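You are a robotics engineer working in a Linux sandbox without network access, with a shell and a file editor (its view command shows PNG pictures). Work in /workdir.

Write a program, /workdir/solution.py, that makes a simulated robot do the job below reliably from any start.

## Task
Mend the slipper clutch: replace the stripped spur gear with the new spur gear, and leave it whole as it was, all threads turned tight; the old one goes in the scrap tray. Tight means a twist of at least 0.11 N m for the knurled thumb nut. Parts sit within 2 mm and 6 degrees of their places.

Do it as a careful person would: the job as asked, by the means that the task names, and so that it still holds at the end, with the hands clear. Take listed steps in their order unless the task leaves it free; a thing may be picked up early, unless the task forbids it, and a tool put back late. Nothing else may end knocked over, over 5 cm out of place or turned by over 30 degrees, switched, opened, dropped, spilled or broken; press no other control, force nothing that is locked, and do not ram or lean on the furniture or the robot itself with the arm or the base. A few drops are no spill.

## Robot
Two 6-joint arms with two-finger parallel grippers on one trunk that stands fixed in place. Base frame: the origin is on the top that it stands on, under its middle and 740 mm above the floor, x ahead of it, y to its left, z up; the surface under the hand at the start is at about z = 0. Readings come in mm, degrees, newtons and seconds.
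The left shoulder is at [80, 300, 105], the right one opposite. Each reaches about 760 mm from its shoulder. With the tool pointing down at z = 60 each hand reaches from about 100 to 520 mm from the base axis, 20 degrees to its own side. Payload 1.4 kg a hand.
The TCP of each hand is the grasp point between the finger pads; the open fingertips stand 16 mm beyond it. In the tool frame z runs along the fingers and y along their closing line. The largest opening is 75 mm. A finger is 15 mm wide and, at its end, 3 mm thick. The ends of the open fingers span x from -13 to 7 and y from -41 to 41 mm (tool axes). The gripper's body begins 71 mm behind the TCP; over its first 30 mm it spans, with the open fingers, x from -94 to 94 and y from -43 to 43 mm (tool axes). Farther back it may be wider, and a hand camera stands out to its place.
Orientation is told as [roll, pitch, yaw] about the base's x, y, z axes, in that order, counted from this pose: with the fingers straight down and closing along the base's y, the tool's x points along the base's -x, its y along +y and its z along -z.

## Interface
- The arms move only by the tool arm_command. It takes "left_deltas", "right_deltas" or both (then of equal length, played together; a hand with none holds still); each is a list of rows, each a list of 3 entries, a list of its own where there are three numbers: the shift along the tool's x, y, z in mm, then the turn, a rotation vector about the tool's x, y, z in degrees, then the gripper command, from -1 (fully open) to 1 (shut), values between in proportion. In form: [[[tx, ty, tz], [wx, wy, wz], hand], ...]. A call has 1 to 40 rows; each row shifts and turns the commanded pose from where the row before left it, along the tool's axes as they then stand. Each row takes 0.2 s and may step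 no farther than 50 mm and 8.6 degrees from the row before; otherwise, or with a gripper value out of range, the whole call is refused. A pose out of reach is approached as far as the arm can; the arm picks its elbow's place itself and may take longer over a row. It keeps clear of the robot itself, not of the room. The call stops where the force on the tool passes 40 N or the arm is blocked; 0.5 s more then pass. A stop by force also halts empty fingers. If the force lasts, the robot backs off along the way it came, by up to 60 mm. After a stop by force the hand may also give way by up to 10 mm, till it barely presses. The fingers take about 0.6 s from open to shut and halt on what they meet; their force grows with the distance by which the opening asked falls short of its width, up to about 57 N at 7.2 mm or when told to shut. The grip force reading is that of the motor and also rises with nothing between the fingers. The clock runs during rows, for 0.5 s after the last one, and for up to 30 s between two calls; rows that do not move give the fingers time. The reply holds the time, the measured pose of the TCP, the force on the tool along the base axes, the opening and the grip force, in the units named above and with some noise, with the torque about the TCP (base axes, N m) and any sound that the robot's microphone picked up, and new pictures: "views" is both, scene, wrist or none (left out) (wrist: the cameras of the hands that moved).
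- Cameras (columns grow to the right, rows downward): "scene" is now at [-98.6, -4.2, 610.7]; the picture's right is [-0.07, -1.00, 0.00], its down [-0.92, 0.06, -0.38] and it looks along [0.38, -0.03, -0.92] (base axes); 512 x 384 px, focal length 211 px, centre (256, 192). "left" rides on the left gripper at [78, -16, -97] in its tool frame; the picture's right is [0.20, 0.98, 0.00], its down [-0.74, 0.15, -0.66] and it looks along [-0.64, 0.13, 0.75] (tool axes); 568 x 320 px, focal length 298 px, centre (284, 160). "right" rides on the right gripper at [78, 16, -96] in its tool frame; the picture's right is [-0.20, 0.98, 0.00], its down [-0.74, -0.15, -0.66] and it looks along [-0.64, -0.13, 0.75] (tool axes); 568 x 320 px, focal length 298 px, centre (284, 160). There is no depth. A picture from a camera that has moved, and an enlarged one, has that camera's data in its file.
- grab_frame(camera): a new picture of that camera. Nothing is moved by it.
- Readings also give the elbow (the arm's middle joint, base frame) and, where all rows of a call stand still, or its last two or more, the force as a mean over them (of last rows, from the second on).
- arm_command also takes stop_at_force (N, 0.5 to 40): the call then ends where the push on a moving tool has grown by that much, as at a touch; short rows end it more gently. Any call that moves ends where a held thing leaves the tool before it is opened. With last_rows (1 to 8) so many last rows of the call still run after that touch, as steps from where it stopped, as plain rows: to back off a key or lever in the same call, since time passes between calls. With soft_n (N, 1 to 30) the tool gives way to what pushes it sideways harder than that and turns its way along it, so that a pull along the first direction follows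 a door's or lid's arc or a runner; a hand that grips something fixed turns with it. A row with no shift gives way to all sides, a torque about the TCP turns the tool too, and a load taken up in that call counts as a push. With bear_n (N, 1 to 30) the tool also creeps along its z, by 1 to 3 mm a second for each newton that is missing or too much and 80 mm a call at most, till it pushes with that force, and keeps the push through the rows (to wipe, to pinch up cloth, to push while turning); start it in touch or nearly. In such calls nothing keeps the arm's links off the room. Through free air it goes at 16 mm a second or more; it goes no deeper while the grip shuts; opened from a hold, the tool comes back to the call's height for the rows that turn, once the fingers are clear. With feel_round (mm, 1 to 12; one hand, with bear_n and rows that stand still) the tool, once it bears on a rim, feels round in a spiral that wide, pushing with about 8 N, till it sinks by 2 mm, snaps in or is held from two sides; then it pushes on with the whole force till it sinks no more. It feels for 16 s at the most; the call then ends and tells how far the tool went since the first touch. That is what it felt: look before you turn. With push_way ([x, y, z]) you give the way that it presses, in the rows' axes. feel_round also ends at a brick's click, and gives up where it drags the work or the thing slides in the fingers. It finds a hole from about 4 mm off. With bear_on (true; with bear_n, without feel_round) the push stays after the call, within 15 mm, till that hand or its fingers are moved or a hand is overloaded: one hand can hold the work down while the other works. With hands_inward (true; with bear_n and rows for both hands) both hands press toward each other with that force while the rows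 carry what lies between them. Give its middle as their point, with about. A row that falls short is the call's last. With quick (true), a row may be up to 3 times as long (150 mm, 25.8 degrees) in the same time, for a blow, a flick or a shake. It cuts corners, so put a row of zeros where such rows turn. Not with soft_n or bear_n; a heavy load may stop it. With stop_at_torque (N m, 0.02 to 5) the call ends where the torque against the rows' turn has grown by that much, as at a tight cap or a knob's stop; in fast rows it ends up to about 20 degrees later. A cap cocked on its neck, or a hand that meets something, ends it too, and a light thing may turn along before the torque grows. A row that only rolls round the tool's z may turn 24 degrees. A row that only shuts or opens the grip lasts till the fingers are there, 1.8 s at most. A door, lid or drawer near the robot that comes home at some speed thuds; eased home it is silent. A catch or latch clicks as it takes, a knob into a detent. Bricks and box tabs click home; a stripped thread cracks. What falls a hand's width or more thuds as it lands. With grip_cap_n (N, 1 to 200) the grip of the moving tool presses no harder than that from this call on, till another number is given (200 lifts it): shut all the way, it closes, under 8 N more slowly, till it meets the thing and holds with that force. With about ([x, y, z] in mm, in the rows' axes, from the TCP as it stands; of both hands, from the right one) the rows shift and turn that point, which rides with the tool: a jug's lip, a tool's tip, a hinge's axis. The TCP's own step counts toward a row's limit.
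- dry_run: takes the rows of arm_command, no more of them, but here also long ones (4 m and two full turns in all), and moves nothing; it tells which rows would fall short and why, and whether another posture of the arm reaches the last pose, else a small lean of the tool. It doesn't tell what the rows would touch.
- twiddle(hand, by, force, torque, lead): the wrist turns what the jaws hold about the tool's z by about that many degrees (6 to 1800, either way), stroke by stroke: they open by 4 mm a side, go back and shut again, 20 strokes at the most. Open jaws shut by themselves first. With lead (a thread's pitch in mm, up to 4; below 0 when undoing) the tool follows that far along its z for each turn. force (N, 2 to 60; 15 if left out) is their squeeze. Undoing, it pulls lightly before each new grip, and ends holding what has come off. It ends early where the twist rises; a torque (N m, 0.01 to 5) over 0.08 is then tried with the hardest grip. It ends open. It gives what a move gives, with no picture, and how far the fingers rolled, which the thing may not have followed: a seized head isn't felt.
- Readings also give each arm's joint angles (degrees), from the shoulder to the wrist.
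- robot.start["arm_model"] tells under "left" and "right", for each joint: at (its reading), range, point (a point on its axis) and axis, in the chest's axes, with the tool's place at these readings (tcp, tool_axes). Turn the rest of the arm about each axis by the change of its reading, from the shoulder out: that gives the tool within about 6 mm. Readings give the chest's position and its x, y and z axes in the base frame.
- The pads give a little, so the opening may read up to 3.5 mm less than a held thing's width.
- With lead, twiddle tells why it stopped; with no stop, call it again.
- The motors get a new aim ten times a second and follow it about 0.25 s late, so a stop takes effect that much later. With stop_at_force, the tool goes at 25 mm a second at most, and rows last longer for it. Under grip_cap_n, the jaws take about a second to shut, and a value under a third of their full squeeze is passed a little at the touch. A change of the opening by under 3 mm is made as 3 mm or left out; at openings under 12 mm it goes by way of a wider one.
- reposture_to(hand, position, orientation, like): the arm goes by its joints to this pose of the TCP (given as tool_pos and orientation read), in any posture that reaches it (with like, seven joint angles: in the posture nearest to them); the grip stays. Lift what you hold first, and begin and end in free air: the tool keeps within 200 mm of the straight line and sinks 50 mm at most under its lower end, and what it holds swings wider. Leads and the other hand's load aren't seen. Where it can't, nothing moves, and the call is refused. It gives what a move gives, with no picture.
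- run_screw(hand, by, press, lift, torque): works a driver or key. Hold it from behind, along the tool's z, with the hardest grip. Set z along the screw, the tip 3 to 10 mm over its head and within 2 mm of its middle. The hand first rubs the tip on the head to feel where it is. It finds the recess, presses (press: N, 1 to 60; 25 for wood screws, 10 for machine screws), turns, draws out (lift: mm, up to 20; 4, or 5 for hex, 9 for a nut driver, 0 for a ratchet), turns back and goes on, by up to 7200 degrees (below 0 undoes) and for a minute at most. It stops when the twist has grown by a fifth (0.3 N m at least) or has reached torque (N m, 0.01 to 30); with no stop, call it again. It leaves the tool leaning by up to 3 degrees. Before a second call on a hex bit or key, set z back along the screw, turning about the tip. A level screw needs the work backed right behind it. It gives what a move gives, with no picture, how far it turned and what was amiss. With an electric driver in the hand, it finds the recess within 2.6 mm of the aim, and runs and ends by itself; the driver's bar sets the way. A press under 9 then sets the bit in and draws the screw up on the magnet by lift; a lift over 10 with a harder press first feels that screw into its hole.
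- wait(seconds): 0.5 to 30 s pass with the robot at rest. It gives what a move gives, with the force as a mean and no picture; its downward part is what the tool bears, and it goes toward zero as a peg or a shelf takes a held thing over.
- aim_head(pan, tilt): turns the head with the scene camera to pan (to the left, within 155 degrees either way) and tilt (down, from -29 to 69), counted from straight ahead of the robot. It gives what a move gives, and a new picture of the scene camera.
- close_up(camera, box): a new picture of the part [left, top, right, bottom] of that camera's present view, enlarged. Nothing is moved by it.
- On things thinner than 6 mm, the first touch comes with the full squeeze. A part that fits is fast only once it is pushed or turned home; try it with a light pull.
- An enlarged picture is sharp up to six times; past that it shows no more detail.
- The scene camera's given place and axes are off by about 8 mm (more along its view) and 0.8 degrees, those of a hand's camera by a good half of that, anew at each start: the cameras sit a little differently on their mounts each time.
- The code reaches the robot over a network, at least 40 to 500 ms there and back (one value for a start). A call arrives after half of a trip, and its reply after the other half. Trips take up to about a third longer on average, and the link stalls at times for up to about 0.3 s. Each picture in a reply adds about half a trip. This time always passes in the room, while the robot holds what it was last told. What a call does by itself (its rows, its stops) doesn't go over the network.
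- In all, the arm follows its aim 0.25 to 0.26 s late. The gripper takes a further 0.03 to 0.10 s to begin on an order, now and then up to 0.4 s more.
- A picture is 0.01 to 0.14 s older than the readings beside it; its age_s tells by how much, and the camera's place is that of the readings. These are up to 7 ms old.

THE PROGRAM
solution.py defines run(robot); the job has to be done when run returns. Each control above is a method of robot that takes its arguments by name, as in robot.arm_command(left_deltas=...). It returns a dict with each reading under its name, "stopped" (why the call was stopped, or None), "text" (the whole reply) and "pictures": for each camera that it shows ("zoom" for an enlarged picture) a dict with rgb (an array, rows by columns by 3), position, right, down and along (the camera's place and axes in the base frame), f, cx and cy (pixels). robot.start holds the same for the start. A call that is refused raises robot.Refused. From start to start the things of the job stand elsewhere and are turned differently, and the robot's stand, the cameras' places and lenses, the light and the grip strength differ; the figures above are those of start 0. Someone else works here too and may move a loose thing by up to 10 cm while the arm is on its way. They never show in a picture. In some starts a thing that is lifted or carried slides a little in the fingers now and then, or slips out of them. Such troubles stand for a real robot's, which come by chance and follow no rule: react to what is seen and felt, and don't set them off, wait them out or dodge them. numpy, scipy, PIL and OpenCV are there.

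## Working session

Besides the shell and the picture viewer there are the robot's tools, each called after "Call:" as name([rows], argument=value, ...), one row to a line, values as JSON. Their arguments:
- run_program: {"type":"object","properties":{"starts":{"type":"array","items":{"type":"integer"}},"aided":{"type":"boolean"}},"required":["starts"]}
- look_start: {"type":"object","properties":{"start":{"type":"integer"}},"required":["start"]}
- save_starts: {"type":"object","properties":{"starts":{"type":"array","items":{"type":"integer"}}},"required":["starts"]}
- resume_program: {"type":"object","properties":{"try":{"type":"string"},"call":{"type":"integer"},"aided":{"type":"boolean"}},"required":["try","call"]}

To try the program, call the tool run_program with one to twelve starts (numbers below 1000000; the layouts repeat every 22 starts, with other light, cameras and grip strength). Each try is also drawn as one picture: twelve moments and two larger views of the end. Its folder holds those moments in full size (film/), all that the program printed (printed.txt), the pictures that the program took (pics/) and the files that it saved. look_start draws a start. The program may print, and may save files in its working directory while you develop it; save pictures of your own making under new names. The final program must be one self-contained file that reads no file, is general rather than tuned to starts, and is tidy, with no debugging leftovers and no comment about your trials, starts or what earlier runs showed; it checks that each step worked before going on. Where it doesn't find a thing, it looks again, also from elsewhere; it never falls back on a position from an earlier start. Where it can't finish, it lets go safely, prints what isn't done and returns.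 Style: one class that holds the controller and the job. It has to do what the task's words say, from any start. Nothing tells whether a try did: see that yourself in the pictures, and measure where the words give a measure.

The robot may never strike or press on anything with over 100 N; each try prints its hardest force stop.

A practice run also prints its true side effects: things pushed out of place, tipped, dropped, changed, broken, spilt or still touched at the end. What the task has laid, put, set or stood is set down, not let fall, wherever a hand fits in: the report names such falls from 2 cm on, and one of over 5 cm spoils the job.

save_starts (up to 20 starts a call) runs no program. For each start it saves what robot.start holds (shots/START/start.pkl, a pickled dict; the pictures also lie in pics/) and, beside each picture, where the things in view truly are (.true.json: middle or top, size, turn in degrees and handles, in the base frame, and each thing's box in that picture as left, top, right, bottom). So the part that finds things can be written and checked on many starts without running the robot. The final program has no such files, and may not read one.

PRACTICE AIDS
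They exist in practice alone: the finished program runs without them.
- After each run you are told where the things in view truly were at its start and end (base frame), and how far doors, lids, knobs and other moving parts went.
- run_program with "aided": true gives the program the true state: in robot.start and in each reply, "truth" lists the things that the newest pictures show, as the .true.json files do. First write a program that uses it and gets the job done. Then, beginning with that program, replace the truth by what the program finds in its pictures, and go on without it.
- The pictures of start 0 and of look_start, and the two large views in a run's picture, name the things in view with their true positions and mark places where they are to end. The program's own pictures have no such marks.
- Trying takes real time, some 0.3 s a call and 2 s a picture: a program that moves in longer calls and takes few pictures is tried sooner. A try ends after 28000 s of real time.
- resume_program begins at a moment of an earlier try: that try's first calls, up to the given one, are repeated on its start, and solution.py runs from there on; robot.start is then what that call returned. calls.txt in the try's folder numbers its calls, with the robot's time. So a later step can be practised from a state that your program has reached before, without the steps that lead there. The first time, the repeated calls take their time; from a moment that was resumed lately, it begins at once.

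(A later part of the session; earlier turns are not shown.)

```bash
cd /workdir && sed -n 480,800p src/e_ctl.py
```

```text
        bare = ~hidden & alike[..., 0] & alike[..., 1]
        for arm in self.arms:
            tool, _, joints = forward(arm.chain, arm.joints)
            line = np.vstack([joints[1:], tool[:3, 3]])
            for link in zip(line, line[1:]):
                bulk = np.vstack([end + disc(65, -50, 50) for end in link])
                hidden |= outside_by(hull_of(project(self.scene, bulk)), pixels) < 0
        self.bare = np.where(hidden, self.bare | (bare & alike[..., 2]), bare)
        self.mapped = self.mapped | ~hidden

    def may_lie_at(self, part, place):
        """Whether a place, in the clutch's frame, is neither taken nor on something large."""
        covered = cv2.medianBlur((self.mapped & ~self.bare).astype(np.uint8), 7)
        large = cv2.morphologyEx(covered, cv2.MORPH_OPEN, cv2.getStructuringElement(cv2.MORPH_ELLIPSE, (31, 31)))
        cell = np.linalg.norm(TABLE - (self.clutch_in_scene @ place)[:3, 3], axis=-1).argmin()
        others = [other for name, other in self.places.items() if name not in (part.name, TRAY.name)]
        return not large.flat[cell] and all(apart(place, other) > 20 for other in others + self.mistaken)

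    def seek(self, thing, camera, centre, radius):
        """Search round a point, the nearest spots first. Gives the thing's pose, or None."""
        step, is_part = 0.8 * thing.size, thing.size < 100
        steps = step * np.arange(-int(radius / step + 0.5), int(radius / step + 0.5) + 1)
        cells = np.array(sorted(((x, y, 0) for x in steps for y in steps if np.hypot(x, y) < radius + step / 2),
                                key=norm)) + centre
        lens = self.lens_of(camera)
        cells = cells[in_picture(lens, project(lens, cells))]
        tower = moved(self.assembly().shape[1:], self.origin(camera)) if is_part else []
        best, best_share = None, 0.55
        while len(cells) and best_share < 0.78:
            view = self.look(camera, cells[0] + disc(4 * thing.size, 0, 0), 0, tower)
            shown = in_picture(view, project(view, cells), 0.5 * thing.size * scale_at(view, cells[0]))
            shown[0] = True
            guesses = [upright(cell, yaw) for cell in cells[shown] for yaw in range(0, max(thing.period, 1), 18)]
            cells = cells[~shown]
            guesses = [guess for guess in likely_places(view, thing.shape, guesses, 0.6 * step)
                       if not is_part or self.may_lie_at(thing, inverse(self.origin(camera)) @ guess)]
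            for guess in guesses[:2]:
                close = self.look(camera, carry(guess, points_of(thing.shape)), 0.3 * thing.size, tower)
                for form, turn in postures_of(thing):
                    spread = variances(10, 10, 10 if is_part else 0.3, 0.5, 0.5, 10 if form.period else 0.01)
                    place, share, _ = fit_shape(close, form.shape, guess @ turn, spread,
                                                0.2 * thing.size, 20 if camera == "scene" else thing.rough + 1)
                    if share > best_share:
                        best, best_share = upright(place[:3, 3], yaw_of(place)), share
                if best_share >= 0.78:
                    break
        return best

    def seek_in_scene(self, thing, centre, radius=520):
        """Search with the head; if need be from other sides and with the arms drawn in."""
        for attempt, (pan, tilt) in enumerate(HEAD_POSES):
            if attempt == 1:
                working = self.arm
                for self.arm in self.arms:
                    self.stow()
                self.arm = working
            self.map_table(pan, tilt)
            place = self.seek(thing, "scene", np.array(centre, float), radius)
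            if place is not None:
                return place
        raise RuntimeError("the %s is not to be found" % thing.name)

    def view_from(self, place, side=0, back=70):
        """A high pose from which the hand's camera overlooks this place."""
        out, beyond = self.outward(place), max(0.0, self.distance(place) - 340)
        yaw = out + side / (1 + beyond / 80)
        back = min(back, self.distance(place) - 150) if side == 0 else back
        return self.leant_to_reach(tool_pose((*(place[:2, 3] - beyond * heading(out) - back * heading(yaw)), 152), yaw))

    def seek_again(self, thing):
        """Find a thing that is not where it was: near there, round the arm's base, or with the head."""
        last = self.place_of(thing)
        around = [pose((*(self.arm.base + 220 * heading(self.outward(last) + turn)), 0)) for turn in (-45, 45, -90, 90)]
        for centre, side in [(last, side) for side in (0, 50, -50)] + [(centre, 0) for centre in around]:
            path = self.plan(self.view_from(centre, side))
            if path is not None:
                self.go(*path)
                place = self.seek(thing, "hand", centre[:3, 3], 130)
                if place is not None:
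                    return self.note_place(thing, place)
        self.stow()
        self.note_place(thing, self.seek_in_scene(thing, self.place_of(thing, "scene")[:3, 3], 300), "scene")
        self.work_with(self.arm)

    def form_of(self, part):
        """Look at a loose part from several sides, and note its place. Gives the form in which it lies."""
        last, views, fits, search = self.place_of(part), [], [], max(16, part.size)
        self.open_for(FULL_OPENING)
        for side in (-55, 0, 55):
            path = self.plan(self.view_from(last, side, 40))
            if path is not None:
                self.go(*path)
                views.append(self.look("hand", carry(last, points_of(part.shape)), search + 8))
        for form, turn in postures_of(part):
            place, total = last @ turn, 0.0
            spread = variances(search / 2, search / 2, 2, 0.5, 0.5, 10 if form.period else 0.01)
            for view in views:
                seen, share, _ = fit_shape(view, form.shape, place, spread, search, part.rough)
                place, total = seen if share > form.least_share else place, total + share
            fits.append((total, form, place))
        total, form, place = max(fits, key=lambda fit: fit[0])
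        if total < 0.7 * form.least_share * len(views):
            self.mistaken.append(self.places[part.name])
            raise RuntimeError("the %s is not where it seemed to be" % part.name)
        self.note_place(part, upright(place[:3, 3], yaw_of(place)))
        return form

    def ranked(self, tools, thing):
        """The indices of the poses in which the hand has room; those that were in vain come last."""
        rooms = [self.hand_room(tool, thing) for tool in tools]
        in_vain = [sum(norm(offset_of(tool, other)) < 35 for other in self.arm.blocked) for tool in tools]
        return sorted((index for index, room in enumerate(rooms) if room > -4),
                      key=lambda index: (in_vain[index], max(0, 5 - rooms[index]) // 3))

    def home_in(self, thing, poses_for, hover):
        """Hover over a loose thing and see just where it is. Gives the pose to come down to.

        poses_for lists the poses that would do for a place of the thing, the best first.
        """
        for _ in range(3):
            place = self.place_of(thing)
            tools = poses_for(place)
            order = self.ranked(tools, thing)
            choice = self.hover_over([tools[index] for index in order], hover)
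            if choice is None:
                raise RuntimeError("the %s is out of reach" % thing.name)
            self.set_landmark("thing", place, 15, 15, 10 if place[2, 3] > 6 else 3, 0.1, 0.1,
                              5 if thing.period else 0.01)
            if self.sight_landmark("thing", thing, 30):
                self.note_place(thing, self.arm.landmarks["thing"])
                return lambda: poses_for(self.arm.landmarks["thing"])[order[choice]]
            self.seek_again(thing)
        raise RuntimeError("the %s is not where it seemed to be" % thing.name)

    def room_to_lean(self, tool):
        """Whether a leaning hand can be held so, with bare table under its low side."""
        if self.mast_room(tool) < MAST_ROOM / 2 or not self.reaches(tool):
            return False
        hand = carry(self.origin("scene") @ inverse(self.origin()) @ tool, np.vstack([(0, 0, TIP_AHEAD), GRIPPER_BODY]))
        low = hand[hand[:, 2] < 65, :2]
        under = (outside_by(hull_of(low), TABLE[..., :2]) < 8) & (np.linalg.norm(TABLE - hand[0], axis=-1) > 30)
        return self.bare[under].mean() > 0.95

    def free_spots(self, part):
        """Places on the bare table where this arm can lay a part down, the best first."""
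        def distance_to(point):
            return np.linalg.norm(table - point[:2], axis=-1)

        self.map_table()
        table = carry(self.origin() @ inverse(self.origin("scene")), TABLE)[..., :2]
        room = cv2.distanceTransform(self.bare.astype(np.uint8), cv2.DIST_L2, 5) * CELL
        reach, from_shaft = distance_to(self.arm.base), distance_to(self.origin()[:3, 3])
        margins = [room - 22 - part.size / 2, reach - 140, from_shaft - 135, table[..., 0] - self.arm.base[0] + 50]
        margins += [distance_to(tool[:3, 3]) - 35 for tool in self.arm.blocked]
        for other in (COVER, NUT, SPRING, PLATE, NEW_GEAR):
            if other.name != part.name and other.name in self.places:
                gap = 85 if COVER.name in (part.name, other.name) else 50
                margins.append(distance_to(self.place_of(other)[:3, 3]) - gap)
        margin = np.min(margins, 0)
        strain = np.maximum(reach - 310, 0) + np.maximum(distance_to(self.fitter.base) - EASY_REACH + 30, 0)
        merit = np.where(margin > 0, np.minimum(margin, 25) - 0.03 * from_shaft - 0.5 * strain, -np.inf)
        spots = []
        while merit.max() > -60 and len(spots) < 10:
            spots.append(np.r_[table[np.unravel_index(merit.argmax(), merit.shape)], 0])
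            merit[distance_to(spots[-1]) < 30] = -np.inf
        return spots

    # ----- Getting an arm ready -----

    def work_with(self, arm):
        """Put the other arm away, and bring this one round to the clutch."""
        if arm is not self.arm and self.arm.at_work:
            self.stow()
        self.arm = arm
        if not arm.at_work:
            if not arm.knows_mount:
                self.stow()
                self.open_to(FULL_OPENING)
                self.sight_fingers()
            self.swing_to(self.outward(self.clutch_in_scene))
            arm.at_work = True
        if not arm.knows_clutch:
            self.calibrate()

    def calibrate(self):
        """Learn the arm's errors and the clutch's place from views of it from several sides."""
        arm, clutch = self.arm, self.clutch_in_scene
        if not arm.held:
            self.open_for(FULL_OPENING)
            self.sight_fingers()
        self.set_landmark("clutch", upright((*clutch[:2, 3], 0), yaw_of(clutch)), 12, 12, 0.1, 0.05, 0.05, 3)
        seen = 0
        for side, back in ((0, 70), (40, 30), (70, 45), (-40, 30), (-70, 45)):
            self.go(self.view_from(self.on_shaft(0), side, back))
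            if not arm.knows_mount:
                self.sight_fingers()
            seen += self.sight_clutch(6 if seen else 60)
        arm.knows_clutch = seen >= 3 and arm.knows_mount
        if not arm.knows_clutch:
            self.find_clutch()
            raise RuntimeError("the hand's camera could not be set against the clutch")

    def find_clutch(self):
        if self.arm.at_work:
            self.stow()
        self.clutch_in_scene = self.seek_in_scene(self.assembly(), (200, 0, 0))

    # ----- Work on the table -----

    def pick_up(self, part):
        """Take a part so that it can go on the shaft. One that lies the wrong way round is turned first."""
        def grips(place):
            if part.period:
                yaw = yaw_of(place) + self.grip_turn(part)
                return [self.grip_on(part, place, yaw + flip, lean) for flip in (0, 180) for lean in LEANS]
            return [self.grip_on(part, place, self.outward(place) + side, lean) for lean in LEANS for side in SIDES]

        self.grasp(part, grips)
        if part.period and abs(wrap(yaw_of(self.held_on_shaft(0)) - self.shaft_yaw(part))) > 90:
            self.lay_aside(part, sides=(100, -100))
            raise RuntimeError("the %s lay the wrong way round" % part.name)

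    def grasp(self, part, grips):
        """Take a loose part by one of the grips that are listed for its place."""
        self.open_for(part.width + 18)
        grip = self.home_in(part, grips, part.height + 35)
        self.descend(self.leant_to_reach(raised(grip(), part.height + 6)))
        self.descend(raised(grip(), 5))
        self.settle(raised(grip(), 5))
        if not self.sight_landmark("thing", part, 6):
            raise RuntimeError("the %s is not between the fingers" % part.name)
        self.descend(grip(), within=4)
        self.close_on(part, self.arm.landmarks["thing"])
        self.go(raised(grip(), 12), pace=4)
        self.sight_held()

    def grip_turn(self, part):
        """The hand's yaw, counted from the clutch's, for a part on the shaft."""
        turn = wrap(self.outward(self.on_shaft(0)) - yaw_of(self.on_shaft(0)))
        flip = 180 * round(turn / 180)
        return flip + np.clip(turn - flip, -part.leeway, part.leeway)

    def set_down(self, tool):
        """Lower the held part till it stands, at about this pose of the tool, and let go."""
        part = self.arm.held
        self.go(self.leant_to_reach(raised(tool, 14)))
        if not self.lower(tool, past=6, within=9):
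            self.arm.blocked.append(tool)
            self.rise()
            raise RuntimeError("the %s found no footing" % part.name)
        place = self.held_place()
        self.note_place(part, upright(place[:3, 3], yaw_of(place)))
        self.move(raised(self.tool(), 1))
        self.open_to(self.arm.width + 15)
        self.move(self.leant_to_reach(raised(self.tool(), part.height + 15)), pace=12)

    def lay_aside(self, part, sides=(0,)):
        spots = [(spot, bearing(spot[:2] - self.arm.base) + side) for spot in self.free_spots(part) for side in sides]
        choice = self.hover_over([self.holding_at(*spot) for spot in spots], 25)
        if choice is None:
            raise RuntimeError("there is no room for the " + part.name)
        self.sight_held()
        self.set_down(self.holding_at(*spots[choice]))

    def tip(self, part):
        """Take a part with the hand leant one way, and set it down with it leant the other way.

        If it can be done, that brings up the end toward the part's x. Where the hand cannot lean,
        the part at least comes to a better place for the next try.
        """
        def grip(place, turn, lean):
            return self.grip_on(part, place, yaw_of(place) + turn, lean)

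        def tipping(lean):
            held = tool_pose((0, 0, 0), 0, lean) @ self.arm.in_hand
            return 0.2 * held[2, 0] - held[2, 2]

        spots = [upright(spot, bearing(spot[:2] - self.arm.base)) for spot in self.free_spots(part)]
        ways = [(0, -1), (180, 1), (0, 0), (180, 0), (0, 1), (180, -1), (90, 0), (270, 0)]
        if not part.period:
            ways = [(turn, way) for way in (1, -1) for turn in range(0, 360, 45)]
        ways = [(turn, way * TIPPING_LEAN) for turn, way in ways
                if not way or self.room_to_lean(grip(self.place_of(part), turn, way * TIPPING_LEAN))]
        self.grasp(part, lambda place: [grip(place, *way) for way in ways])
        lean = max((TIPPING_LEAN, -TIPPING_LEAN), key=tipping)
        ends = [(spot, side) for spot in spots for side in SIDES if self.room_to_lean(grip(spot, side, lean))]
        ends.sort(key=lambda end: not self.room_to_lean(grip(*end, -lean)))
        tools = [raised(tool, self.hanging(tool) - tool[2, 3]) for tool in (grip(*end, lean) for end in ends)]
        choice = self.hover_over(tools, 25)
        if choice is None:
            raise RuntimeError("there is no room to tip the " + part.name)
        tipped = tools[choice] @ self.arm.in_hand
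        self.set_down(tools[choice])
        self.note_place(part, upright((*tipped[:2, 3], 0), bearing(-tipped[:2, 2])))

    def stand_up(self, part):
        """See to it that a loose part does not lie on its side."""
        for _ in range(4):
            form = self.form_of(part)
            if form is part:
                return
            self.tip(form)
        raise RuntimeError("the %s will not stand up" % part.name)

    def turn_over(self, part):
        self.lay_aside(part)
        self.tip(part)
        self.stand_up(part)

    def scrap(self, part):
        """Set the held part down in the middle of the tray, and see that it lies there."""
        def poses(tray):
            yaws = self.outward(tray) + np.array(SIDES)
            floors = [carry(tray, (0, 0, TRAY_FLOOR)) + (*(-7 * heading(yaw)), 0) for yaw in yaws]
            return [self.leant_to_reach(self.holding_at(floor, yaw)) for floor, yaw in zip(floors, yaws)]

        tool = self.home_in(TRAY, poses, 70)
        self.go(self.leant_to_reach(raised(tool(), 35)))
        self.sight_held()
        if not self.sight_landmark("thing", TRAY, 6):
            raise RuntimeError("the scrap tray is not under the hand")
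```

```bash
cd /workdir && sed -n 800,1100p src/e_ctl.py
```

```text
            raise RuntimeError("the scrap tray is not under the hand")
        self.set_down(tool())
        self.go(self.leant_to_reach(raised(self.tool(), 45)))
        self.sight_landmark("thing", TRAY, 15)
        place = self.seek(part, "hand", self.place_of(part)[:3, 3], 0)
        if place is None or apart(place, self.arm.landmarks["thing"]) > 40:
            raise RuntimeError("the %s is not seen in the tray" % part.name)

    # ----- Work on the shaft -----

    def on_shaft(self, height):
        return raised(self.origin(), height)

    def shaft_yaw(self, part):
        return yaw_of(self.on_shaft(0)) + self.grip_turn(part)

    def held_on_shaft(self, height, turn=0):
        """The tool's pose for holding its part on the shaft's axis at this height."""
        part = self.arm.held
        if part.period:
            return self.on_shaft(height) @ inverse(self.arm.in_hand)
        return self.holding_at(self.on_shaft(height)[:3, 3], self.shaft_yaw(part) + turn)

    def held_height(self):
        return self.held_place()[2, 3]

    def travel_over_shaft(self, tool):
        self.travel(tool)
        if not (self.sight_clutch() or self.sight_clutch(20)):
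            self.arm.knows_clutch = False
            raise RuntimeError("the clutch is not where it was")

    def hover_over_stack(self, part):
        self.open_for(part.width + 14)
        self.travel_over_shaft(self.grip_on(part, self.on_shaft(TRAVEL_HEIGHT - part.tips), self.shaft_yaw(part)))

    def take_off(self, part):
        """Lift the stack's top part off the shaft."""
        def grip():
            return self.grip_on(part, self.on_shaft(height), self.shaft_yaw(part))

        height = part.seat + self.proud
        self.hover_over_stack(part)
        self.descend(raised(grip(), 4))
        self.sight_clutch()
        self.lower(grip())
        self.settle(grip())
        if part is NUT:
            self.unscrew(height)
        else:
            self.close_on(part, self.on_shaft(height))
        self.stack.pop()
        self.proud = 0.0
        self.go(self.held_on_shaft(SHAFT_TOP + 5, wrap(yaw_of(self.tool()) - self.shaft_yaw(part))), pace=4)
        self.sight_held()

    def bring_over_shaft(self, turn=0):
        self.travel_over_shaft(self.held_on_shaft(SHAFT_TOP + 8, turn))
        self.sight_held()
        self.go(self.held_on_shaft(SHAFT_TOP + 3, turn))
        self.settle(self.held_on_shaft(SHAFT_TOP + 3, turn))

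    def lower_onto_shaft(self, seat, turn=0):
        """Lower the held part till it rests at about this height, feeling round any step."""
        shifts = [np.zeros(2), *ring(0.9, count=4), *ring(1.8, count=6), *ring(2.8, count=6)]
        for shift in shifts:
            aside = pose((*shift, 0))
            if shift.any():
                height = self.held_height()
                self.move(aside @ self.held_on_shaft(height + 1.5, turn))
            if self.lower(aside @ self.held_on_shaft(seat, turn), past=4, within=3):
                return
        raise RuntimeError("the %s would not go on the shaft" % self.arm.held.name)

    def let_go_on_shaft(self, part):
        """Let go, draw back and see that the part is on its seat."""
        self.open_to(part.width + 16)
        if part not in self.stack:
            self.stack.append(part)
        self.places.pop(part.name, None)
        self.rise()
        self.sight_clutch()
        seen = self.sight_on_shaft(part, part.seat)
        if seen is None or abs(seen[2, 3] - part.seat) > 0.3 + part.rough:
            raise RuntimeError("the %s does not sit right" % part.name)

    def slide_on(self, part):
        self.bring_over_shaft()
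        self.lower_onto_shaft(part.seat)
        self.let_go_on_shaft(part)

    def snap_on(self, part):
        """Lower the cover over the gears and press it home. If it is upside down, it meets the nut."""
        self.bring_over_shaft()
        if not self.lower(self.held_on_shaft(SHAFT_TOP - 8), pace=5):
            self.turn_over(part)
            raise RuntimeError("the cover met the nut, and has been turned over")
        for height in (88, 71):
            self.descend(self.held_on_shaft(height))
            self.sight_clutch()
            self.sight_held()
        self.go(self.held_on_shaft(69))
        self.settle(self.held_on_shaft(69))
        self.lower_onto_shaft(part.seat)
        self.command([], rest=2, grip_cap_n=HARDEST_GRIP)
        for depth in range(2, 18, 2):
            self.move(self.held_on_shaft(part.seat - depth), rest=3)
            if "snap" in self.reply["text"] or self.arm.push > 30:
                break
        self.move(self.held_on_shaft(part.seat - 1))
        self.let_go_on_shaft(part)

    # ----- The nut -----

    def nut_grip(self, height, turn):
        return self.grip_on(NUT, self.on_shaft(height), self.shaft_yaw(NUT) + turn)

    def wrist_turn(self):
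        return wrap(yaw_of(self.tool()) - self.shaft_yaw(NUT))

    def grip_nut_anew(self, height, turn, force=GRIP_FORCE):
        self.open_to(NUT.width + 10)
        self.go(*[self.nut_grip(height, angle) for angle in np.linspace(self.wrist_turn(), turn, 26)[1:]])
        self.settle(self.nut_grip(height, turn))
        self.close_on(NUT, self.on_shaft(height), force)

    def turn_nut(self, height, to, **options):
        """Turn the gripped nut along its thread. Gives its new height and whether it stopped."""
        start = self.wrist_turn()
        angles = np.linspace(start, to, int(abs(to - start) / 8) + 2)[1:]
        stopped = self.move(*[self.nut_grip(height + PITCH * (angle - start) / 360, angle) for angle in angles],
                            rest=4, **options)
        return height + PITCH * (self.wrist_turn() - start) / 360, stopped

    def nut_is_loose(self):
        """Try the gripped nut with a light pull; it is left lifted only if it came along."""
        before, aim = self.tool()[2, 3], self.arm.aim
        self.command([raised(aim, 4.5)])
        if self.tool()[2, 3] - before > 2.8:
            return True
        self.command([aim])
        return False

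    def unscrew(self, height):
        for stroke in range(22):
            self.grip_nut_anew(height, -STROKE / 2, GRIP_FORCE if stroke else HARDEST_GRIP)
            height = min(self.turn_nut(height, STROKE / 2)[0], THREAD_START)
            if self.nut_is_loose():
                return
        raise RuntimeError("the nut does not come off")

    def start_thread(self):
        """Turn the nut on the shaft's end till a light pull does not lift it. Tells whether it caught."""
        self.bring_over_shaft(STROKE / 2)
        for attempt in range(4):
            self.lower_onto_shaft(THREAD_START - 1.8, self.wrist_turn())
            self.sight_held()
            if self.held_height() < NUT.seat + 1.5:
                break
            if attempt:
                self.grip_nut_anew(THREAD_START, STROKE / 2)
            self.turn_nut(THREAD_START - 1, -STROKE / 2, stop_at_torque=0.12)
            if not self.nut_is_loose():
                return True
        self.go(self.held_on_shaft(SHAFT_TOP + 5, self.wrist_turn()), pace=4)
        return False

    def screw_on(self, part):
        """The nut looks the same from both ends, but its thread takes from one only."""
        if not self.start_thread():
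            self.turn_over(part)
            raise RuntimeError("the nut did not catch, and has been turned over")
        self.stack.append(part)
        height, drags = THREAD_START - PITCH * STROKE / 360, [self.arm.twist]
        for _ in range(20):
            self.grip_nut_anew(height, STROKE / 2)
            height, stopped = self.turn_nut(height, -STROKE / 2, stop_at_torque=0.12)
            height = max(height, part.seat)
            if not stopped:
                drags.append(self.arm.twist)
            elif self.tighten(height, np.median(drags)):
                return self.let_go_on_shaft(part)
        raise RuntimeError("the nut does not come tight")

    def tighten(self, height, drag):
        """Turn on in small steps till the twist, less the wrist's drag, is twice read as tight."""
        self.grip_nut_anew(height, 40, HARDEST_GRIP)
        tight = 0
        for turn in range(35, -45, -5):
            self.move(self.nut_grip(height, turn), rest=5)
            tight = tight + 1 if self.arm.twist - drag > TIGHT_TWIST else 0
            if tight == 2:
                return True
        return False

    # ----- The job -----

    def survey(self):
        """Find the things. Gives the arm for the work and the one for the stripped gear."""
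        self.find_clutch()
        for thing, height in ((TRAY, 0), (NEW_GEAR, 20)):
            self.note_place(thing, self.seek_in_scene(thing, (*self.clutch_in_scene[:2, 3], height)), "scene")
        nearest = min(self.distance(self.clutch_in_scene, arm) for arm in self.arms)
        able = [arm for arm in self.arms if self.distance(self.clutch_in_scene, arm) <= max(nearest, 355)]
        places = [self.place_of(thing, "scene") for thing in (NEW_GEAR, TRAY)]
        return [min(able, key=lambda arm: self.distance(place, arm)) for place in places]

    def handle(self, arm, part, deliver):
        """Take a part from wherever it is, and deliver it. Tells whether that was done."""
        astray = False
        while True:
            try:
                self.work_with(arm)
                if arm.held and arm.held is not part:
                    self.lay_aside(arm.held)
                if not arm.held:
                    if astray:
                        self.recover(part)
                    if part in self.stack:
                        self.take_off(part)
                    else:
                        self.bring_near(arm, part)
                        self.work_with(arm)
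                        self.pick_up(part)
                deliver(part)
                return True
            except (RuntimeError, self.robot.Refused) as trouble:
                if self.arm.held in self.stack or not self.arm.held and self.arm.grip == 1:
                    self.open_to(self.arm.width + 14)
                self.troubles.append((part.name, str(trouble)))
                if self.troubles.count(self.troubles[-1]) > MOST_REPEATS or len(self.troubles) > MOST_TROUBLES:
                    print("Giving up:", trouble)
                    return False
                print("Trying again:", trouble)
                astray = True

    def bring_near(self, arm, part):
        """If a part lies too far off for this arm, the other one lays it nearer."""
        place = self.place_of(part, "scene")
        nearer = min(self.arms, key=lambda other: self.distance(place, other))
        if nearer is not arm and self.distance(place, arm) > EASY_REACH:
            self.handle(nearer, part, self.lay_aside)

    def recover(self, part):
        """Find out where a part has got to: on the shaft, or elsewhere."""
        if part in self.stack:
            self.stack.pop()
            self.note_place(part, self.on_shaft(0))
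        self.proud = 0.0
        if apart(self.place_of(part), self.on_shaft(0)) < 50:
            self.hover_over_stack(part)
            for height in np.arange(part.seat, SHAFT_TOP + 2, 5):
                seen = self.sight_on_shaft(part, height)
                if seen is not None and seen[2, 3] > part.seat - 1.7:
                    self.stack.append(part)
                    self.proud = max(0.0, seen[2, 3] - part.seat)
                    return
        self.open_for(FULL_OPENING)
        self.seek_again(part)
        if part.toppled:
            self.stand_up(part)

    def withdraw(self):
        """Leave the hands empty and clear."""
        for _ in range(3):
            try:
                if self.arm.held:
                    self.lay_aside(self.arm.held)
                if self.arm.at_work:
                    self.stow()
                return
            except (RuntimeError, self.robot.Refused) as trouble:
                print("The hand is not yet clear:", trouble)

    def mend(self):
        """Do the steps in their order. Only the scrapping may fail without halting the rest."""
        steps = [(part, self.lay_aside, "taken off") for part in (COVER, NUT, SPRING, PLATE)]
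        steps += [(OLD_GEAR, self.scrap, "put in the scrap tray")]
        steps += [(part, self.slide_on, "put on") for part in (NEW_GEAR, PLATE, SPRING)]
        steps += [(NUT, self.screw_on, "screwed on tight"), (COVER, self.snap_on, "snapped on")]
        try:
            self.fitter, scrapper = self.survey()
            self.bring_near(self.fitter, NEW_GEAR)
            for part, deliver, state in list(steps):
                if self.handle(scrapper if part is OLD_GEAR else self.fitter, part, deliver):
                    steps.remove((part, deliver, state))
                elif part is not OLD_GEAR or part in self.stack:
                    break
        except (RuntimeError, ValueError, self.robot.Refused) as trouble:
            print("Giving up:", trouble)
        self.withdraw()
        for part, _, state in steps:
            print("Not done: the %s is not %s." % (part.name, state))
        if not steps:
            print("The clutch is mended.")


def run(robot):
    ClutchMender(robot).mend()
```

```bash
cd /workdir && cat mk.sh lg.sh fits.py devwrap.py tmp/rc.py full.py; ls runs/046_start77 | head -80; W=170 ./lg.sh 046_start77 '.' | head -80
```

```text
#!/bin/bash
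cat src/*.py devwrap.py > solution.py; cat >> solution.py; python3 -m py_compile solution.py
#!/bin/bash
# lg.sh RUN_startN [grep-regex]
sed "s/'right_deltas': /R/; s/'left_deltas': /L/; s/arm_com //; s/stopped in row/STOP/; s/the force on the tool changed by as much as was.*asked/F/; s/; the commanded pose.*//; s/sight_//g; s/  */ /g" runs/$1/log.txt | grep -E "${2:-.}" | cut -c1-${W:-170}
import sys,cv2,glob,dv
d=sys.argv[1]; cols=int(sys.argv[2]); ims=[]
for n in sys.argv[3:]:
    if '-' in n and n.replace('-','').isdigit(): a,b=map(int,n.split('-')); fs=[f'{d}/f{i:03d}.jpg' for i in range(a,b+1)]
    elif n.isdigit(): fs=[f'{d}/f{int(n):03d}.jpg']
    else: fs=sorted(glob.glob(f'{d}/{n}.png'))
    for f in fs:
        im=cv2.imread(f)
        if im is None: continue
        if f.endswith('png'): im=dv.label(cv2.convertScaleAbs(im,alpha=min(2.5,130/im.mean())),f.split('/')[-1][:-4])
        ims.append(im)
dv.sheet(ims,cols)


# ======================= dev wrapper =======================
import pickle as _pk, time as _tm, sys as _sys
np.set_printoptions(precision=2, suppress=True, linewidth=200)
_LAST = {}; _LOG = open('log.txt', 'w'); _N = [0]; _FITS = [0]; _CLK = [0.0]
def log(*a): print('[%d %.0fs]' % (_N[0], _CLK[0]), *a, file=_LOG, flush=True)
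def P6(T): return np.r_[T[:3, 3], turn_of(T)]
def T6(T): return np.r_[T[:3, 3], yaw_of(T), turn_of(inverse(upright((0,0,0),yaw_of(T))) @ T @ POINTING_DOWN)[:2]]
class _Robot:
    def __init__(s, r): s._r = r; s.start = r.start; s.Refused = r.Refused; s.job = None; s.truth = r.start.get('truth'); s.moves = []
    def __getattr__(s, n):
        f = getattr(s._r, n)
        def g(**k):
            r = f(**k); _N[0] += 1; _CLK[0] = r.get('clock', _CLK[0])
            if r.get('truth'):
                s.truth = r['truth']
                for t in s.truth:
                    if 'centre' in t and not (s.job and s.job.arm.held and s.job.arm.held.name.split()[-1] == t['name'].split()[-1]):
                        v = (t['centre'], t['yaw'], t['tilt']); o = _LAST.get(t['name'])
                        if o is None or np.abs(np.subtract(o[0], v[0])).max() > 1.5 or o[2] != v[2]:
                            if o: log('TRUTH', t['name'], o, '->', v)
                            _LAST[t['name']] = v
            if n not in ('close_up', 'grab_frame'):
                h = s.job.arm.name if s.job and s.job.arm else 'right'
                o = {a: (len(b) if a.endswith('deltas') else b) for a, b in k.items()}
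                ex = [l for l in r['text'].split('\n') if not l.startswith(('left', 'right_', 'right j', 'chest', 'head', 'clock')) and l.strip()]
                if h + '_tool_pos' in r:
                    log(n[:7], o, r[h + '_tool_pos'], r[h + '_orientation'], 'F', r[h + '_ft_force'], 'T', r[h + '_ft_torque'], 'w', r[h + '_gripper_width'], r[h + '_finger_force'], r['stopped'] or '', ex or '')
                    if s.job and s.job.arm: s.moves.append((_N[0], h, s.job.arm.aim.copy(), {a: b for a, b in r.items() if a.startswith(h)}, o, r['stopped']))
                else: log(n, o, ex)
            return r
        return g
def _draw(view, shape, place):
    im = view['rgb'][:, :, ::-1]; im = cv2.convertScaleAbs(im, alpha=min(2.5, 130 / im.mean()))
    marks = outline_marks(view, shape, place, 6)
    if marks:
        off, tr = edge_offsets(view, marks, 3); at = np.vstack([m[2] for m in marks])
        for a, o, t in zip(at, off, tr): cv2.circle(im, tuple(np.round(a * 16).astype(int)), 14, (0, 255, 0) if t > 0.2 and abs(o) < 1.6 else (255, 0, 255), -1, cv2.LINE_AA, 4)
    for h in view['hidden']: cv2.polylines(im, [np.round(np.clip(h,-1e4,1e4)).astype(np.int32)], True, (0, 128, 255), 1)
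    return im
_mv = make_view
def make_view(picture):
    v = _mv(picture); v['raw'] = picture['rgb']; v['n'] = _N[0]; v['given'] = v['camera'].copy(); return v
_fit = fit_shape
def fit_shape(view, shape, guess, spread, search, rough):
    place, share, info = _fit(view, shape, guess, spread, search, rough); _FITS[0] += 1; views = [view]
    who = '<'.join([n for n in (_sys._getframe(i).f_code.co_name for i in range(1, 5)) if n not in ('learn', 'fit_shape', 'g', 'sight_landmark', '<listcomp>')][:2])
    name = 'f%03d' % _FITS[0]; c = pose(shape[-1]['points'].mean(0))
    log(name, who, 'share %.2f' % share, 'moved', offset_of(guess @ c, place @ c), 'at', np.r_[place[:3, 3], yaw_of(place)].round(1))
    im = _draw(views[0], shape, place); cv2.putText(im, '%s [%d] %.2f' % (name, _N[0], share), (3, 14), 0, 0.5, (0, 255, 255), 1)
    cv2.imwrite(name + '.jpg', im, [1, 88])
    _pk.dump(dict(view={k: v for k, v in views[0].items() if k != 'rgb' and isinstance(k, str)}, shape=shape, guess=guess, spread=spread, search=search, rough=rough, place=place, share=share, who=who), open(name + '.pkl', 'wb'))
    return place, share, info
def checkpoint(job, tag):
    st = {k: v for k, v in job.__dict__.items() if k not in ('robot', 'reply')}
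    parts = {id(v): k for k, v in globals().items() if isinstance(v, SimpleNamespace) and k.isupper()}
    class Pk(_pk.Pickler):
        def persistent_id(s, o): return parts.get(id(o))
    with open('ck_%d_%s.pkl' % (_N[0], tag), 'wb') as f: Pk(f).dump((st, _N[0], _FITS[0]))
    log('CHECKPOINT', tag)
def restore(robot, path):
    class Up(_pk.Unpickler):
        def persistent_load(s, i): return globals()[i]
    job = ClutchMender.__new__(ClutchMender); st, _N[0], _FITS[0] = Up(open(path, 'rb')).load(); job.__dict__.update(st)
    job.robot = _Robot(robot); job.robot.job = job; return job
def fresh(robot):
    r = _Robot(robot); job = ClutchMender(r); r.job = job; return job
def done(job): _pk.dump(job.robot.moves, open('moves.pkl', 'wb'))
def true_of(job, name): return [t for t in job.robot.truth if t['name'] == name and 'centre' in t][0]

def _trace(name, after=None):
    f = getattr(ClutchMender, name)
    def g(self, *a, **k):
        if name == 'handle': checkpoint(self, a[1].name.split()[-1])
        if name in ('recover', 'tip'): checkpoint(self, name)
        log('>>>', name, *[x.name for x in a if hasattr(x, 'name')])
        try: r = f(self, *a, **k)
        except RuntimeError as e: log('!!!', name, e); raise
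        if after: log('<<<', name, after(self, r))
        return r
    setattr(ClutchMender, name, g)
_where = lambda j, r: P6(inverse(j.on_shaft(0)) @ j.held_place())
for _n in 'handle take_off pick_up lay_aside scrap slide_on screw_on snap_on recover'.split(): _trace(_n)
def _truths(j): return [(t['name'], t['centre'], t['yaw'], t['tilt']) for t in j.robot.truth or [] if 'centre' in t and t['name'] not in ('leaflet', 'duct tape')]
_trace('seek_again'); _trace('stand_up'); _trace('tip'); _trace('start_thread', lambda j, r: r); _trace('form_of', lambda j, r: (r.period, r.width))
_trace('seek', lambda j, r: None if r is None else P6(r)); _trace('tighten', lambda j, r: r); _trace('nut_is_loose', lambda j, r: r)
_trace('lower_onto_shaft', _where); _trace('sight_on_shaft', lambda j, r: None if r is None else P6(r))
_trace('calibrate', lambda j, r: (j.arm.errors[:6], offset_of(j.arm.given_mount, j.arm.mount), P6(j.on_shaft(0))))
_trace('map_table', lambda j, r: cv2.imwrite('map%d.png' % _N[0], np.hstack([cv2.resize(j.scene['raw'][:, :, ::-1], (480, 360)), cv2.resize(np.dstack([j.bare[::-1, ::-1]] * 3).astype(np.uint8) * 255, (560, 360))])))
def run(robot):
    job = restore(robot, '/workdir/runs/RUN/ck_CALL_recover.pkl'); job.mistaken = []; job.troubles = []; job.mapped = job.bare.copy()
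    job.map_table()
    try: job.recover(COVER)
    except RuntimeError as e: print(e)
    MOST = globals(); MOST['MOST_REPEATS'] = 2
    print(job.handle(job.fitter, COVER, job.snap_on)); job.withdraw()
    print('calls', _N[0])
def run(robot):
    job = fresh(robot)
    job.mend(); print('calls', _N[0])
calls.txt
ck_118_recover.pkl
ck_47_recover.pkl
ck_65_cover.pkl
ck_75_recover.pkl
f016.jpg
f016.pkl
f017.jpg
f017.pkl
f018.jpg
f018.pkl
f019.jpg
f019.pkl
f020.jpg
f020.pkl
f021.jpg
f021.pkl
f022.jpg
f022.pkl
f023.jpg
f023.pkl
f024.jpg
f024.pkl
f025.jpg
f025.pkl
f026.jpg
f026.pkl
f027.jpg
f027.pkl
f028.jpg
f028.pkl
f029.jpg
f029.pkl
f030.jpg
f030.pkl
f031.jpg
f031.pkl
f032.jpg
f032.pkl
f033.jpg
f033.pkl
f034.jpg
f034.pkl
f035.jpg
f035.pkl
f036.jpg
f036.pkl
f037.jpg
f037.pkl
f038.jpg
f038.pkl
f039.jpg
f039.pkl
f040.jpg
f040.pkl
f041.jpg
f041.pkl
f042.jpg
f042.pkl
f043.jpg
f043.pkl
f044.jpg
f044.pkl
f045.jpg
f045.pkl
f046.jpg
f046.pkl
f047.jpg
f047.pkl
f048.jpg
f048.pkl
f049.jpg
f049.pkl
f050.jpg
f050.pkl
f051.jpg
f051.pkl
f052.jpg
f052.pkl
f053.jpg
[46 0s] >>> map_table
[47 73s] aim_hea {'pan': 0, 'tilt': 62} [147.0, 63.1, 165.7] [1.1, -4.2, -71.0] F [-1.4, 0.4, -0.1] T [-0.02, -0.01, 0.0] w 72.8 0.0 
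[47 73s] <<< map_table True
[47 73s] CHECKPOINT recover
[47 73s] >>> recover gear cover
[48 75s] {L4} [147.1, 63.0, 165.7] [1.1, -4.2, -71.0] F [-1.0, 1.4, -0.2] T [-0.06, -0.05, -0.02] w 72.8 0.2 
[48 75s] >>> seek_again gear cover
[49 75s] dry_run {L5} ['every row is in reach']
[50 77s] {L4} [123.0, 130.8, 152.5] [1.1, -4.6, -70.9] F [-0.4, 1.3, -1.8] T [-0.03, -0.01, -0.02] w 72.8 0.1 
[50 77s] >>> seek gear cover
[52 77s] f016 seek<seek_again share 0.33 moved [-1.96 1.07 -3.35 -0.18 0.07 1.89] at [ 14.1 2.2 -3.3 109.9]
[52 77s] f017 seek<seek_again share 0.21 moved [-1.44 1.83 -0.9 -0.08 0.15 -1.62] at [ 14. 1.8 -0.9 136.4]
[52 77s] f018 seek<seek_again share 0.23 moved [-0.17 1.68 -0.86 0.01 0.19 1.66] at [ 14.1 2.8 -0.8 169.7]
[52 77s] f019 seek<seek_again share 0.21 moved [ 0.28 0.41 -2.5 0.06 0.15 -3.38] at [ 14.2 3.5 -2.5 -165.4]
[52 77s] f020 seek<seek_again share 0.19 moved [0.1 0.35 0.69 0.18 0.1 2.49] at [ 14.3 4.2 0.7 -129.5]
[52 77s] f021 seek<seek_again share 0.25 moved [-2.46 0.94 1.33 0.16 -0.02 8.8 ] at [ 14.7 6.6 1.3 -93.2]
[52 77s] f022 seek<seek_again share 0.25 moved [ 0.46 -1.18 -3.51 0.11 -0.04 -9.36] at [ 14.3 3.8 -3.5 -81.4]
[52 77s] f023 seek<seek_again share 0.33 moved [-10.36 -4.01 -8.76 0.04 -0.15 5.49] at [ 3.5 7.8 -8.8 -36.5]
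[52 77s] f024 seek<seek_again share 0.24 moved [-13.66 -3.45 -8.51 0.02 -0.17 -10.41] at [ 0.5 4.9 -8.5 -22.4]
[52 77s] f025 seek<seek_again share 0.15 moved [-11.3 2.69 -5.18 -0.02 -0.05 0.09] at [ 2.6 3.4 -5.2 18.1]
[52 77s] f026 seek<seek_again share 0.22 moved [-7.96 -1.95 9.82 -0.05 -0.07 -4.1 ] at [10. -2.6 9.8 43.9]
[52 77s] f027 seek<seek_again share 0.27 moved [-7.74 0.19 -3.47 -0.15 0.03 6.69] at [13.2 -3.4 -3.5 84.7]
[52 77s] f028 seek<seek_again share 0.16 moved [-2.58 1.83 -3.43 -0.01 -0.01 1.17] at [11.1 3.6 -3.4 49.2]
[52 77s] f029 seek<seek_again share 0.23 moved [-11.13 4.59 -6.66 -0.03 -0.03 2.85] at [ 7.4 -5.6 -6.7 80.9]
[52 77s] f030 seek<seek_again share 0.11 moved [ 5.45 2.12 -7.12 -0. 0.01 3.53] at [ 10.5 8.9 -7.1 111.5]
[52 77s] f031 seek<seek_again share 0.17 moved [ 4.86 -6.64 -2.18 0.01 0.01 0. ] at [ 15. 12.5 -2.2 138. ]
[52 77s] f032 seek<seek_again share 0.25 moved [ 1.99 15.21 0.76 -0.02 -0.01 -0.66] at [ 9.1 -10.1 0.8 167.3]
[52 77s] f033 seek<seek_again share 0.07 moved [ 5.95 -6.05 -5.41 0.01 -0.01 -0.13] at [ 6.7 8.2 -5.4 -162.1]
[52 77s] f034 seek<seek_again share 0.20 moved [-4.51 10.4 -5.95 -0.01 -0.01 0.9 ] at [ 3.4 7.9 -6. 48.9]
[52 77s] f035 seek<seek_again share 0.25 moved [-10.43 4.78 13.41 -0.03 -0.01 2.79] at [ 7.4 -4.9 13.4 80.8]
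[52 77s] f036 seek<seek_again share 0.13 moved [-3.63 3.13 2.04 0.01 -0. 0.17] at [ 12.3 -0.1 2. 108.2]
[52 77s] f037 seek<seek_again share 0.17 moved [ 1.32 5.35 5.41 -0. -0. 2.2 ] at [ 9.6 1.2 5.4 140.2]
[52 77s] f038 seek<seek_again share 0.18 moved [ 1.39 -1.07 -0.23 0. -0.02 2.22] at [ 13. 5.6 -0.2 170.2]
[52 77s] f039 seek<seek_again share 0.11 moved [ 6.2 -5.69 -7.14 0.01 0.01 -0.1 ] at [ 6.5 7.8 -7.1 -162.1]
[53 77s] f040 seek<seek_again share 0.23 moved [-3.18 0.14 10.53 -0.01 -0.02 6.87] at [193.8 59.1 10.5 96.9]
[53 77s] f041 seek<seek_again share 0.26 moved [-5.79 -4.63 2.61 -0.05 -0.04 -5.66] at [199.5 59.3 2.6 114.3]
[53 77s] f042 seek<seek_again share 0.21 moved [-9.17 0.27 0.11 -0.03 0.01 2.9 ] at [201.1 57.7 0.1 152.9]
[53 77s] f043 seek<seek_again share 0.31 moved [ -5.88 2.31 -13.24 0.03 0.02 15.55] at [ 198.8 61.7 -13.2 -164.4]
[53 77s] f044 seek<seek_again share 0.29 moved [ -1.9 -5.79 -0.88 -0.04 0.06 -13.58] at [ 192.5 66.9 -0.9 -163.6]
[53 77s] f045 seek<seek_again share 0.21 moved [-3.11 0.28 -5.94 0.02 0.07 0.26] at [ 194.9 64.9 -5.9 -119.7]
[53 77s] f046 seek<seek_again share 0.28 moved [-4.83 -1.78 -0.05 0.03 0.03 -4.75] at [191.9 67.1 -0. -94.8]
[53 77s] f047 seek<seek_again share 0.21 moved [-3.02 2.48 -3.37 0.09 0.03 -0.67] at [193.9 66.2 -3.4 -60.7]
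[53 77s] f048 seek<seek_again share 0.23 moved [ 0.06 3.67 -5.76 0.1 -0.03 3.55] at [194.9 65.1 -5.8 -26.4]
[53 77s] f049 seek<seek_again share 0.23 moved [-1.83 -1.61 -6.22 0.04 -0.03 -2.55] at [191.3 61. -6.2 -2.5]
[53 77s] f050 seek<seek_again share 0.19 moved [-10.83 -0.12 -1.99 0.03 -0.08 -2.37] at [183.7 57. -2. 27.6]
[53 77s] f051 seek<seek_again share 0.23 moved [-8.92 7.96 0.69 -0.03 -0.1 6.11] at [182.4 58.2 0.7 66.1]
[53 77s] f052 seek<seek_again share 0.24 moved [-0.54 -4.34 -7.15 -0. 0.08 5.81] at [194.8 58.2 -7.2 35.8]
[53 77s] f053 seek<seek_again share 0.50 moved [ 2.53 5.59 2.27 -0.01 -0. -14.38] at [189.5 67.2 2.3 45.6]
[53 77s] f054 seek<seek_again share 0.11 moved [-12.14 5.18 1.98 -0.01 -0.02 -0.97] at [187.9 50.1 2. 89. ]
[53 77s] f055 seek<seek_again share 0.52 moved [ 7.67 4.67 8.91 0.06 0.04 15.59] at [185.2 66.6 8.9 135.6]
[53 77s] f056 seek<seek_again share 0.51 moved [ 3.56 1.13 0.2 0.01 0. -14.33] at [189.5 63. 0.2 135.7]
[53 77s] f057 seek<seek_again share 0.14 moved [ 8.1 9.22 -3.79 -0.01 0.02 -6.91] at [185.1 53. -3.8 173.1]
[53 77s] f058 seek<seek_again share 0.18 moved [-4.84 4.76 -3.82 -0.01 0.01 4.45] at [186.5 63.9 -3.8 34.5]
[53 77s] f059 seek<seek_again share 0.56 moved [ 3.82 10.84 0.47 -0.01 0.02 -14.41] at [185.7 71. 0.5 45.6]
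[53 77s] f060 seek<seek_again share 0.13 moved [ 6.79 -7.17 0.58 0.01 -0.02 4. ] at [200.3 69. 0.6 94. ]
[53 77s] f061 seek<seek_again share 0.17 moved [2.91 5.27 4.05 0. 0.01 2.16] at [187.1 62.1 4. 122.2]
[53 77s] f062 seek<seek_again share 0.48 moved [ 3.21 0.53 0.08 -0.02 0.01 -14.28] at [190. 63.4 0.1 135.7]
[53 77s] f063 seek<seek_again share 0.08 moved [ 5.35 11.94 10.29 -0.01 0. -1.26] at [187.8 50.3 10.3 178.7]
[55 77s] f064 seek<seek_again share 0.15 moved [-4.06 -1.04 -6.06 -0.08 0.04 1.51] at [ 46.1 144.9 -6.1 -34.5]
[55 77s] f065 seek<seek_again share 0.19 moved [-8.21 -6.79 4.45 0.02 0.08 -2.03] at [ 41.3 137.9 4.5 -8. ]
[55 77s] f066 seek<seek_again share 0.65 moved [ 4.85 -6.11 -0.71 0. -0.01 12.57] at [ 57.8 138.7 -0.7 36.6]
[55 77s] f067 seek<seek_again share 0.84 moved [ 0.35 -7.45 -0.78 0.01 -0.06 14.2 ] at [ 57.8 138.7 -0.8 68.2]
[55 77s] f068 seek<seek_again share 0.84 moved [-4.03 -8.35 -0.76 0.06 -0.04 -2.49] at [ 57.8 138.7 -0.8 81.5]
[55 77s] f069 seek<seek_again share 0.84 moved [-7.54 -5.25 -0.77 0.02 -0.07 -2.43] at [ 57.8 138.7 -0.8 111.6]
[55 77s] f070 seek<seek_again share 0.84 moved [-9.02 -0.8 -0.8 -0.01 -0.08 -2.45] at [ 57.7 138.7 -0.8 141.5]
[55 77s] f071 seek<seek_again share 0.79 moved [ -8.38 2.24 -1.01 0.02 -0.09 -17.45] at [ 57.7 138.6 -1. 156.5]
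[55 77s] f072 seek<seek_again share 0.61 moved [ -5.24 5.73 -1.16 -0. -0.02 -17.98] at [ 57.8 138.5 -1.2 -174. ]
[55 77s] f073 seek<seek_again share 0.47 moved [ -0.93 6.51 -1.33 -0.06 -0.02 -24.56] at [ 57.8 138.5 -1.3 -150.6]
[55 77s] f074 seek<seek_again share 0.15 moved [-8.89 3.19 -4.41 -0.01 -0.01 3.49] at [ 53.9 152.1 -4.4 -92.5]
[55 77s] f075 seek<seek_again share 0.04 moved [-4.76 5.96 -2.65 -0.01 -0.01 -2.12] at [ 53.9 150.4 -2.6 -68.1]
[55 77s] f076 seek<seek_again share 0.30 moved [ 6.42 7.73 -3.78 -0.09 -0.02 -1.01] at [ 57.1 136.4 -3.8 -97. ]
[55 77s] f077 seek<seek_again share 0.15 moved [-3.04 0.06 -0.96 -0. 0.02 4.05] at [ 49. 146.4 -1. -62. ]
[55 77s] f078 seek<seek_again share 0.17 moved [ 6.01 -1.04 2.26 0. 0.03 2.52] at [ 54.4 139.2 2.3 -33.5]
[55 77s] f079 seek<seek_again share 0.12 moved [ 5.15 -1.72 1.24 0. -0. -1.94] at [ 55.1 141.3 1.2 -7.9]
[55 77s] f080 seek<seek_again share 0.15 moved [-3.22 -0.63 0.89 -0. -0.03 1.57] at [ 47.5 141.7 0.9 25.6]
[55 77s] f081 seek<seek_again share 0.16 moved [ 1.17 -5.69 0.37 0.01 -0.01 0.39] at [ 55.5 141.2 0.4 54.4]
[55 77s] f082 seek<seek_again share 0.27 moved [ 1.43 2.71 -1.02 0.05 0.02 3.45] at [ 52.7 141.9 -1. -92.6]
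[55 77s] f083 seek<seek_again share 0.35 moved [ 0.93 -4.21 -1.54 0.11 0.11 -3.62] at [ 46.7 141.1 -1.5 -69.6]
[55 77s] f084 seek<seek_again share 0.16 moved [ 2.57 -6.43 6.24 -0.02 0.02 -4.73] at [ 48.5 136.8 6.2 -40.7]
[55 77s] f085 seek<seek_again share 0.15 moved [ 4.77 -7.79 4.23 0. 0.02 0.51] at [ 54.1 135.3 4.2 -5.5]
```

```bash
cd /workdir && W=150 ./lg.sh 046_start77 '>>>|!!!|<<<|grasp|home_in' | head -70; python3 fits.py runs/046_start77 3 67 69 70
```

```text
[46 0s] >>> map_table
[47 73s] <<< map_table True
[47 73s] >>> recover gear cover
[48 75s] >>> seek_again gear cover
[50 77s] >>> seek gear cover
[55 77s] <<< seek [ 57.81 138.73 -0.79 0. 0. 68.2 ]
[55 77s] >>> stand_up gear cover
[55 77s] >>> form_of gear cover
[65 95s] <<< form_of (360, 53)
[65 95s] >>> handle left gear cover
[65 95s] >>> pick_up gear cover
[69 103s] f160 home_in share 0.69 moved [-1.08 1.22 0.92 -0.04 0. -1.56] at [ 59.4 136.2 0.1 105.8]
[69 103s] f161 home_in share 0.69 moved [-1.07 1.21 0.92 -0.04 0. -1.59] at [ 59.4 136.2 0.1 105.7]
[75 110s] f162 grasp share 0.41 moved [-1.97 1.09 -0.37 -0.13 0.17 0.64] at [ 59.1 134.2 -0.6 106.6]
[75 110s] f163 grasp share 0.43 moved [-1.67 1.21 -0.14 -0.02 0.08 0.03] at [ 58.8 134.5 -0.4 105.9]
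[75 110s] !!! pick_up the gear cover is not between the fingers
[75 110s] >>> recover gear cover
[77 114s] >>> seek_again gear cover
[79 116s] >>> seek gear cover
[86 116s] <<< seek [ 58.54 137.56 -0.26 0. 0. 90.7 ]
[86 116s] >>> stand_up gear cover
[86 116s] >>> form_of gear cover
[96 134s] <<< form_of (360, 53)
[96 134s] >>> pick_up gear cover
[112 144s] f308 home_in share 0.71 moved [-0.44 1.67 0.52 0.03 0.06 1.52] at [ 59.3 136.9 -0.3 109.3]
[112 144s] f309 home_in share 0.71 moved [-0.44 1.67 0.53 0.03 0.06 1.53] at [ 59.3 136.9 -0.3 109.4]
[118 152s] f310 grasp share 0.49 moved [ 0.79 0.8 0.1 -0.2 0.1 -1.1 ] at [ 58.2 137.8 -0.3 108.2]
[118 152s] f311 grasp share 0.50 moved [ 1.42 0.94 0.71 -0.02 0.08 -1.61] at [ 57.8 138.3 0.3 107.7]
[118 152s] !!! pick_up the gear cover is not between the fingers
[118 152s] >>> recover gear cover
[120 155s] >>> seek_again gear cover
[122 157s] >>> seek gear cover
[129 157s] <<< seek [ 58.4 137.74 -0.58 0. 0. 89.15]
[129 157s] >>> stand_up gear cover
[129 157s] >>> form_of gear cover
[139 174s] <<< form_of (360, 53)
[139 174s] >>> pick_up gear cover
[143 182s] f456 home_in share 0.72 moved [-1.14 1.36 0.91 -0.05 0. -1.95] at [ 59.2 136.5 -0.3 105.4]
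[143 182s] f457 home_in share 0.72 moved [-1.14 1.36 0.91 -0.06 0. -1.93] at [ 59.2 136.5 -0.3 105.4]
[149 190s] f458 grasp share 0.47 moved [ 1.5 0.27 0.44 -0.1 -0.01 2.09] at [ 58.9 138.1 -0. 107.6]
[149 190s] f459 grasp share 0.47 moved [1.83 0.38 0.65 0. 0.07 1.82] at [ 58.6 138.4 0.2 107.3]
[149 190s] !!! pick_up the gear cover is not between the fingers
```

View /workdir/tmp/a.png

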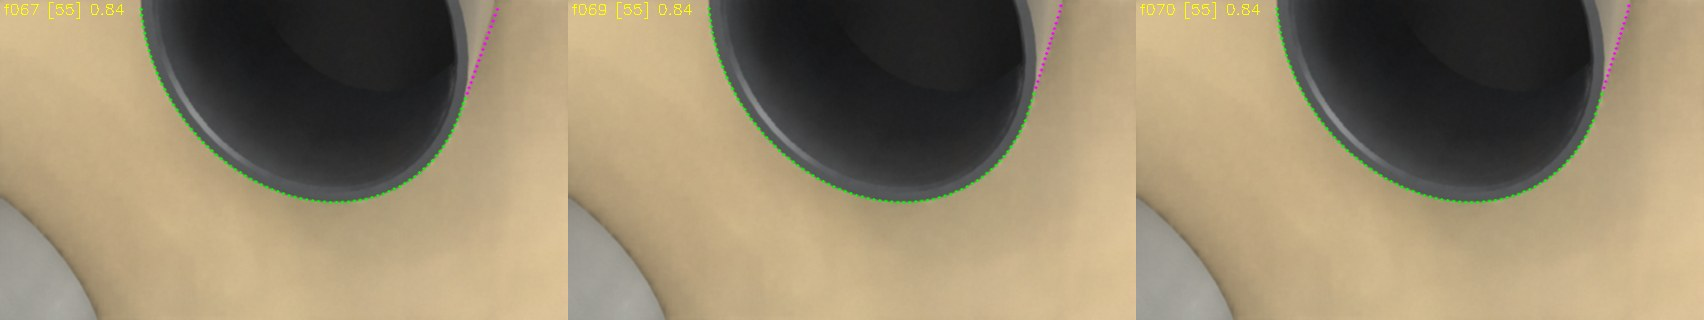

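```bash
cd /workdir && python3 fits.py runs/046_start77 2 160 162 308 310
```

```text
(no output)
```

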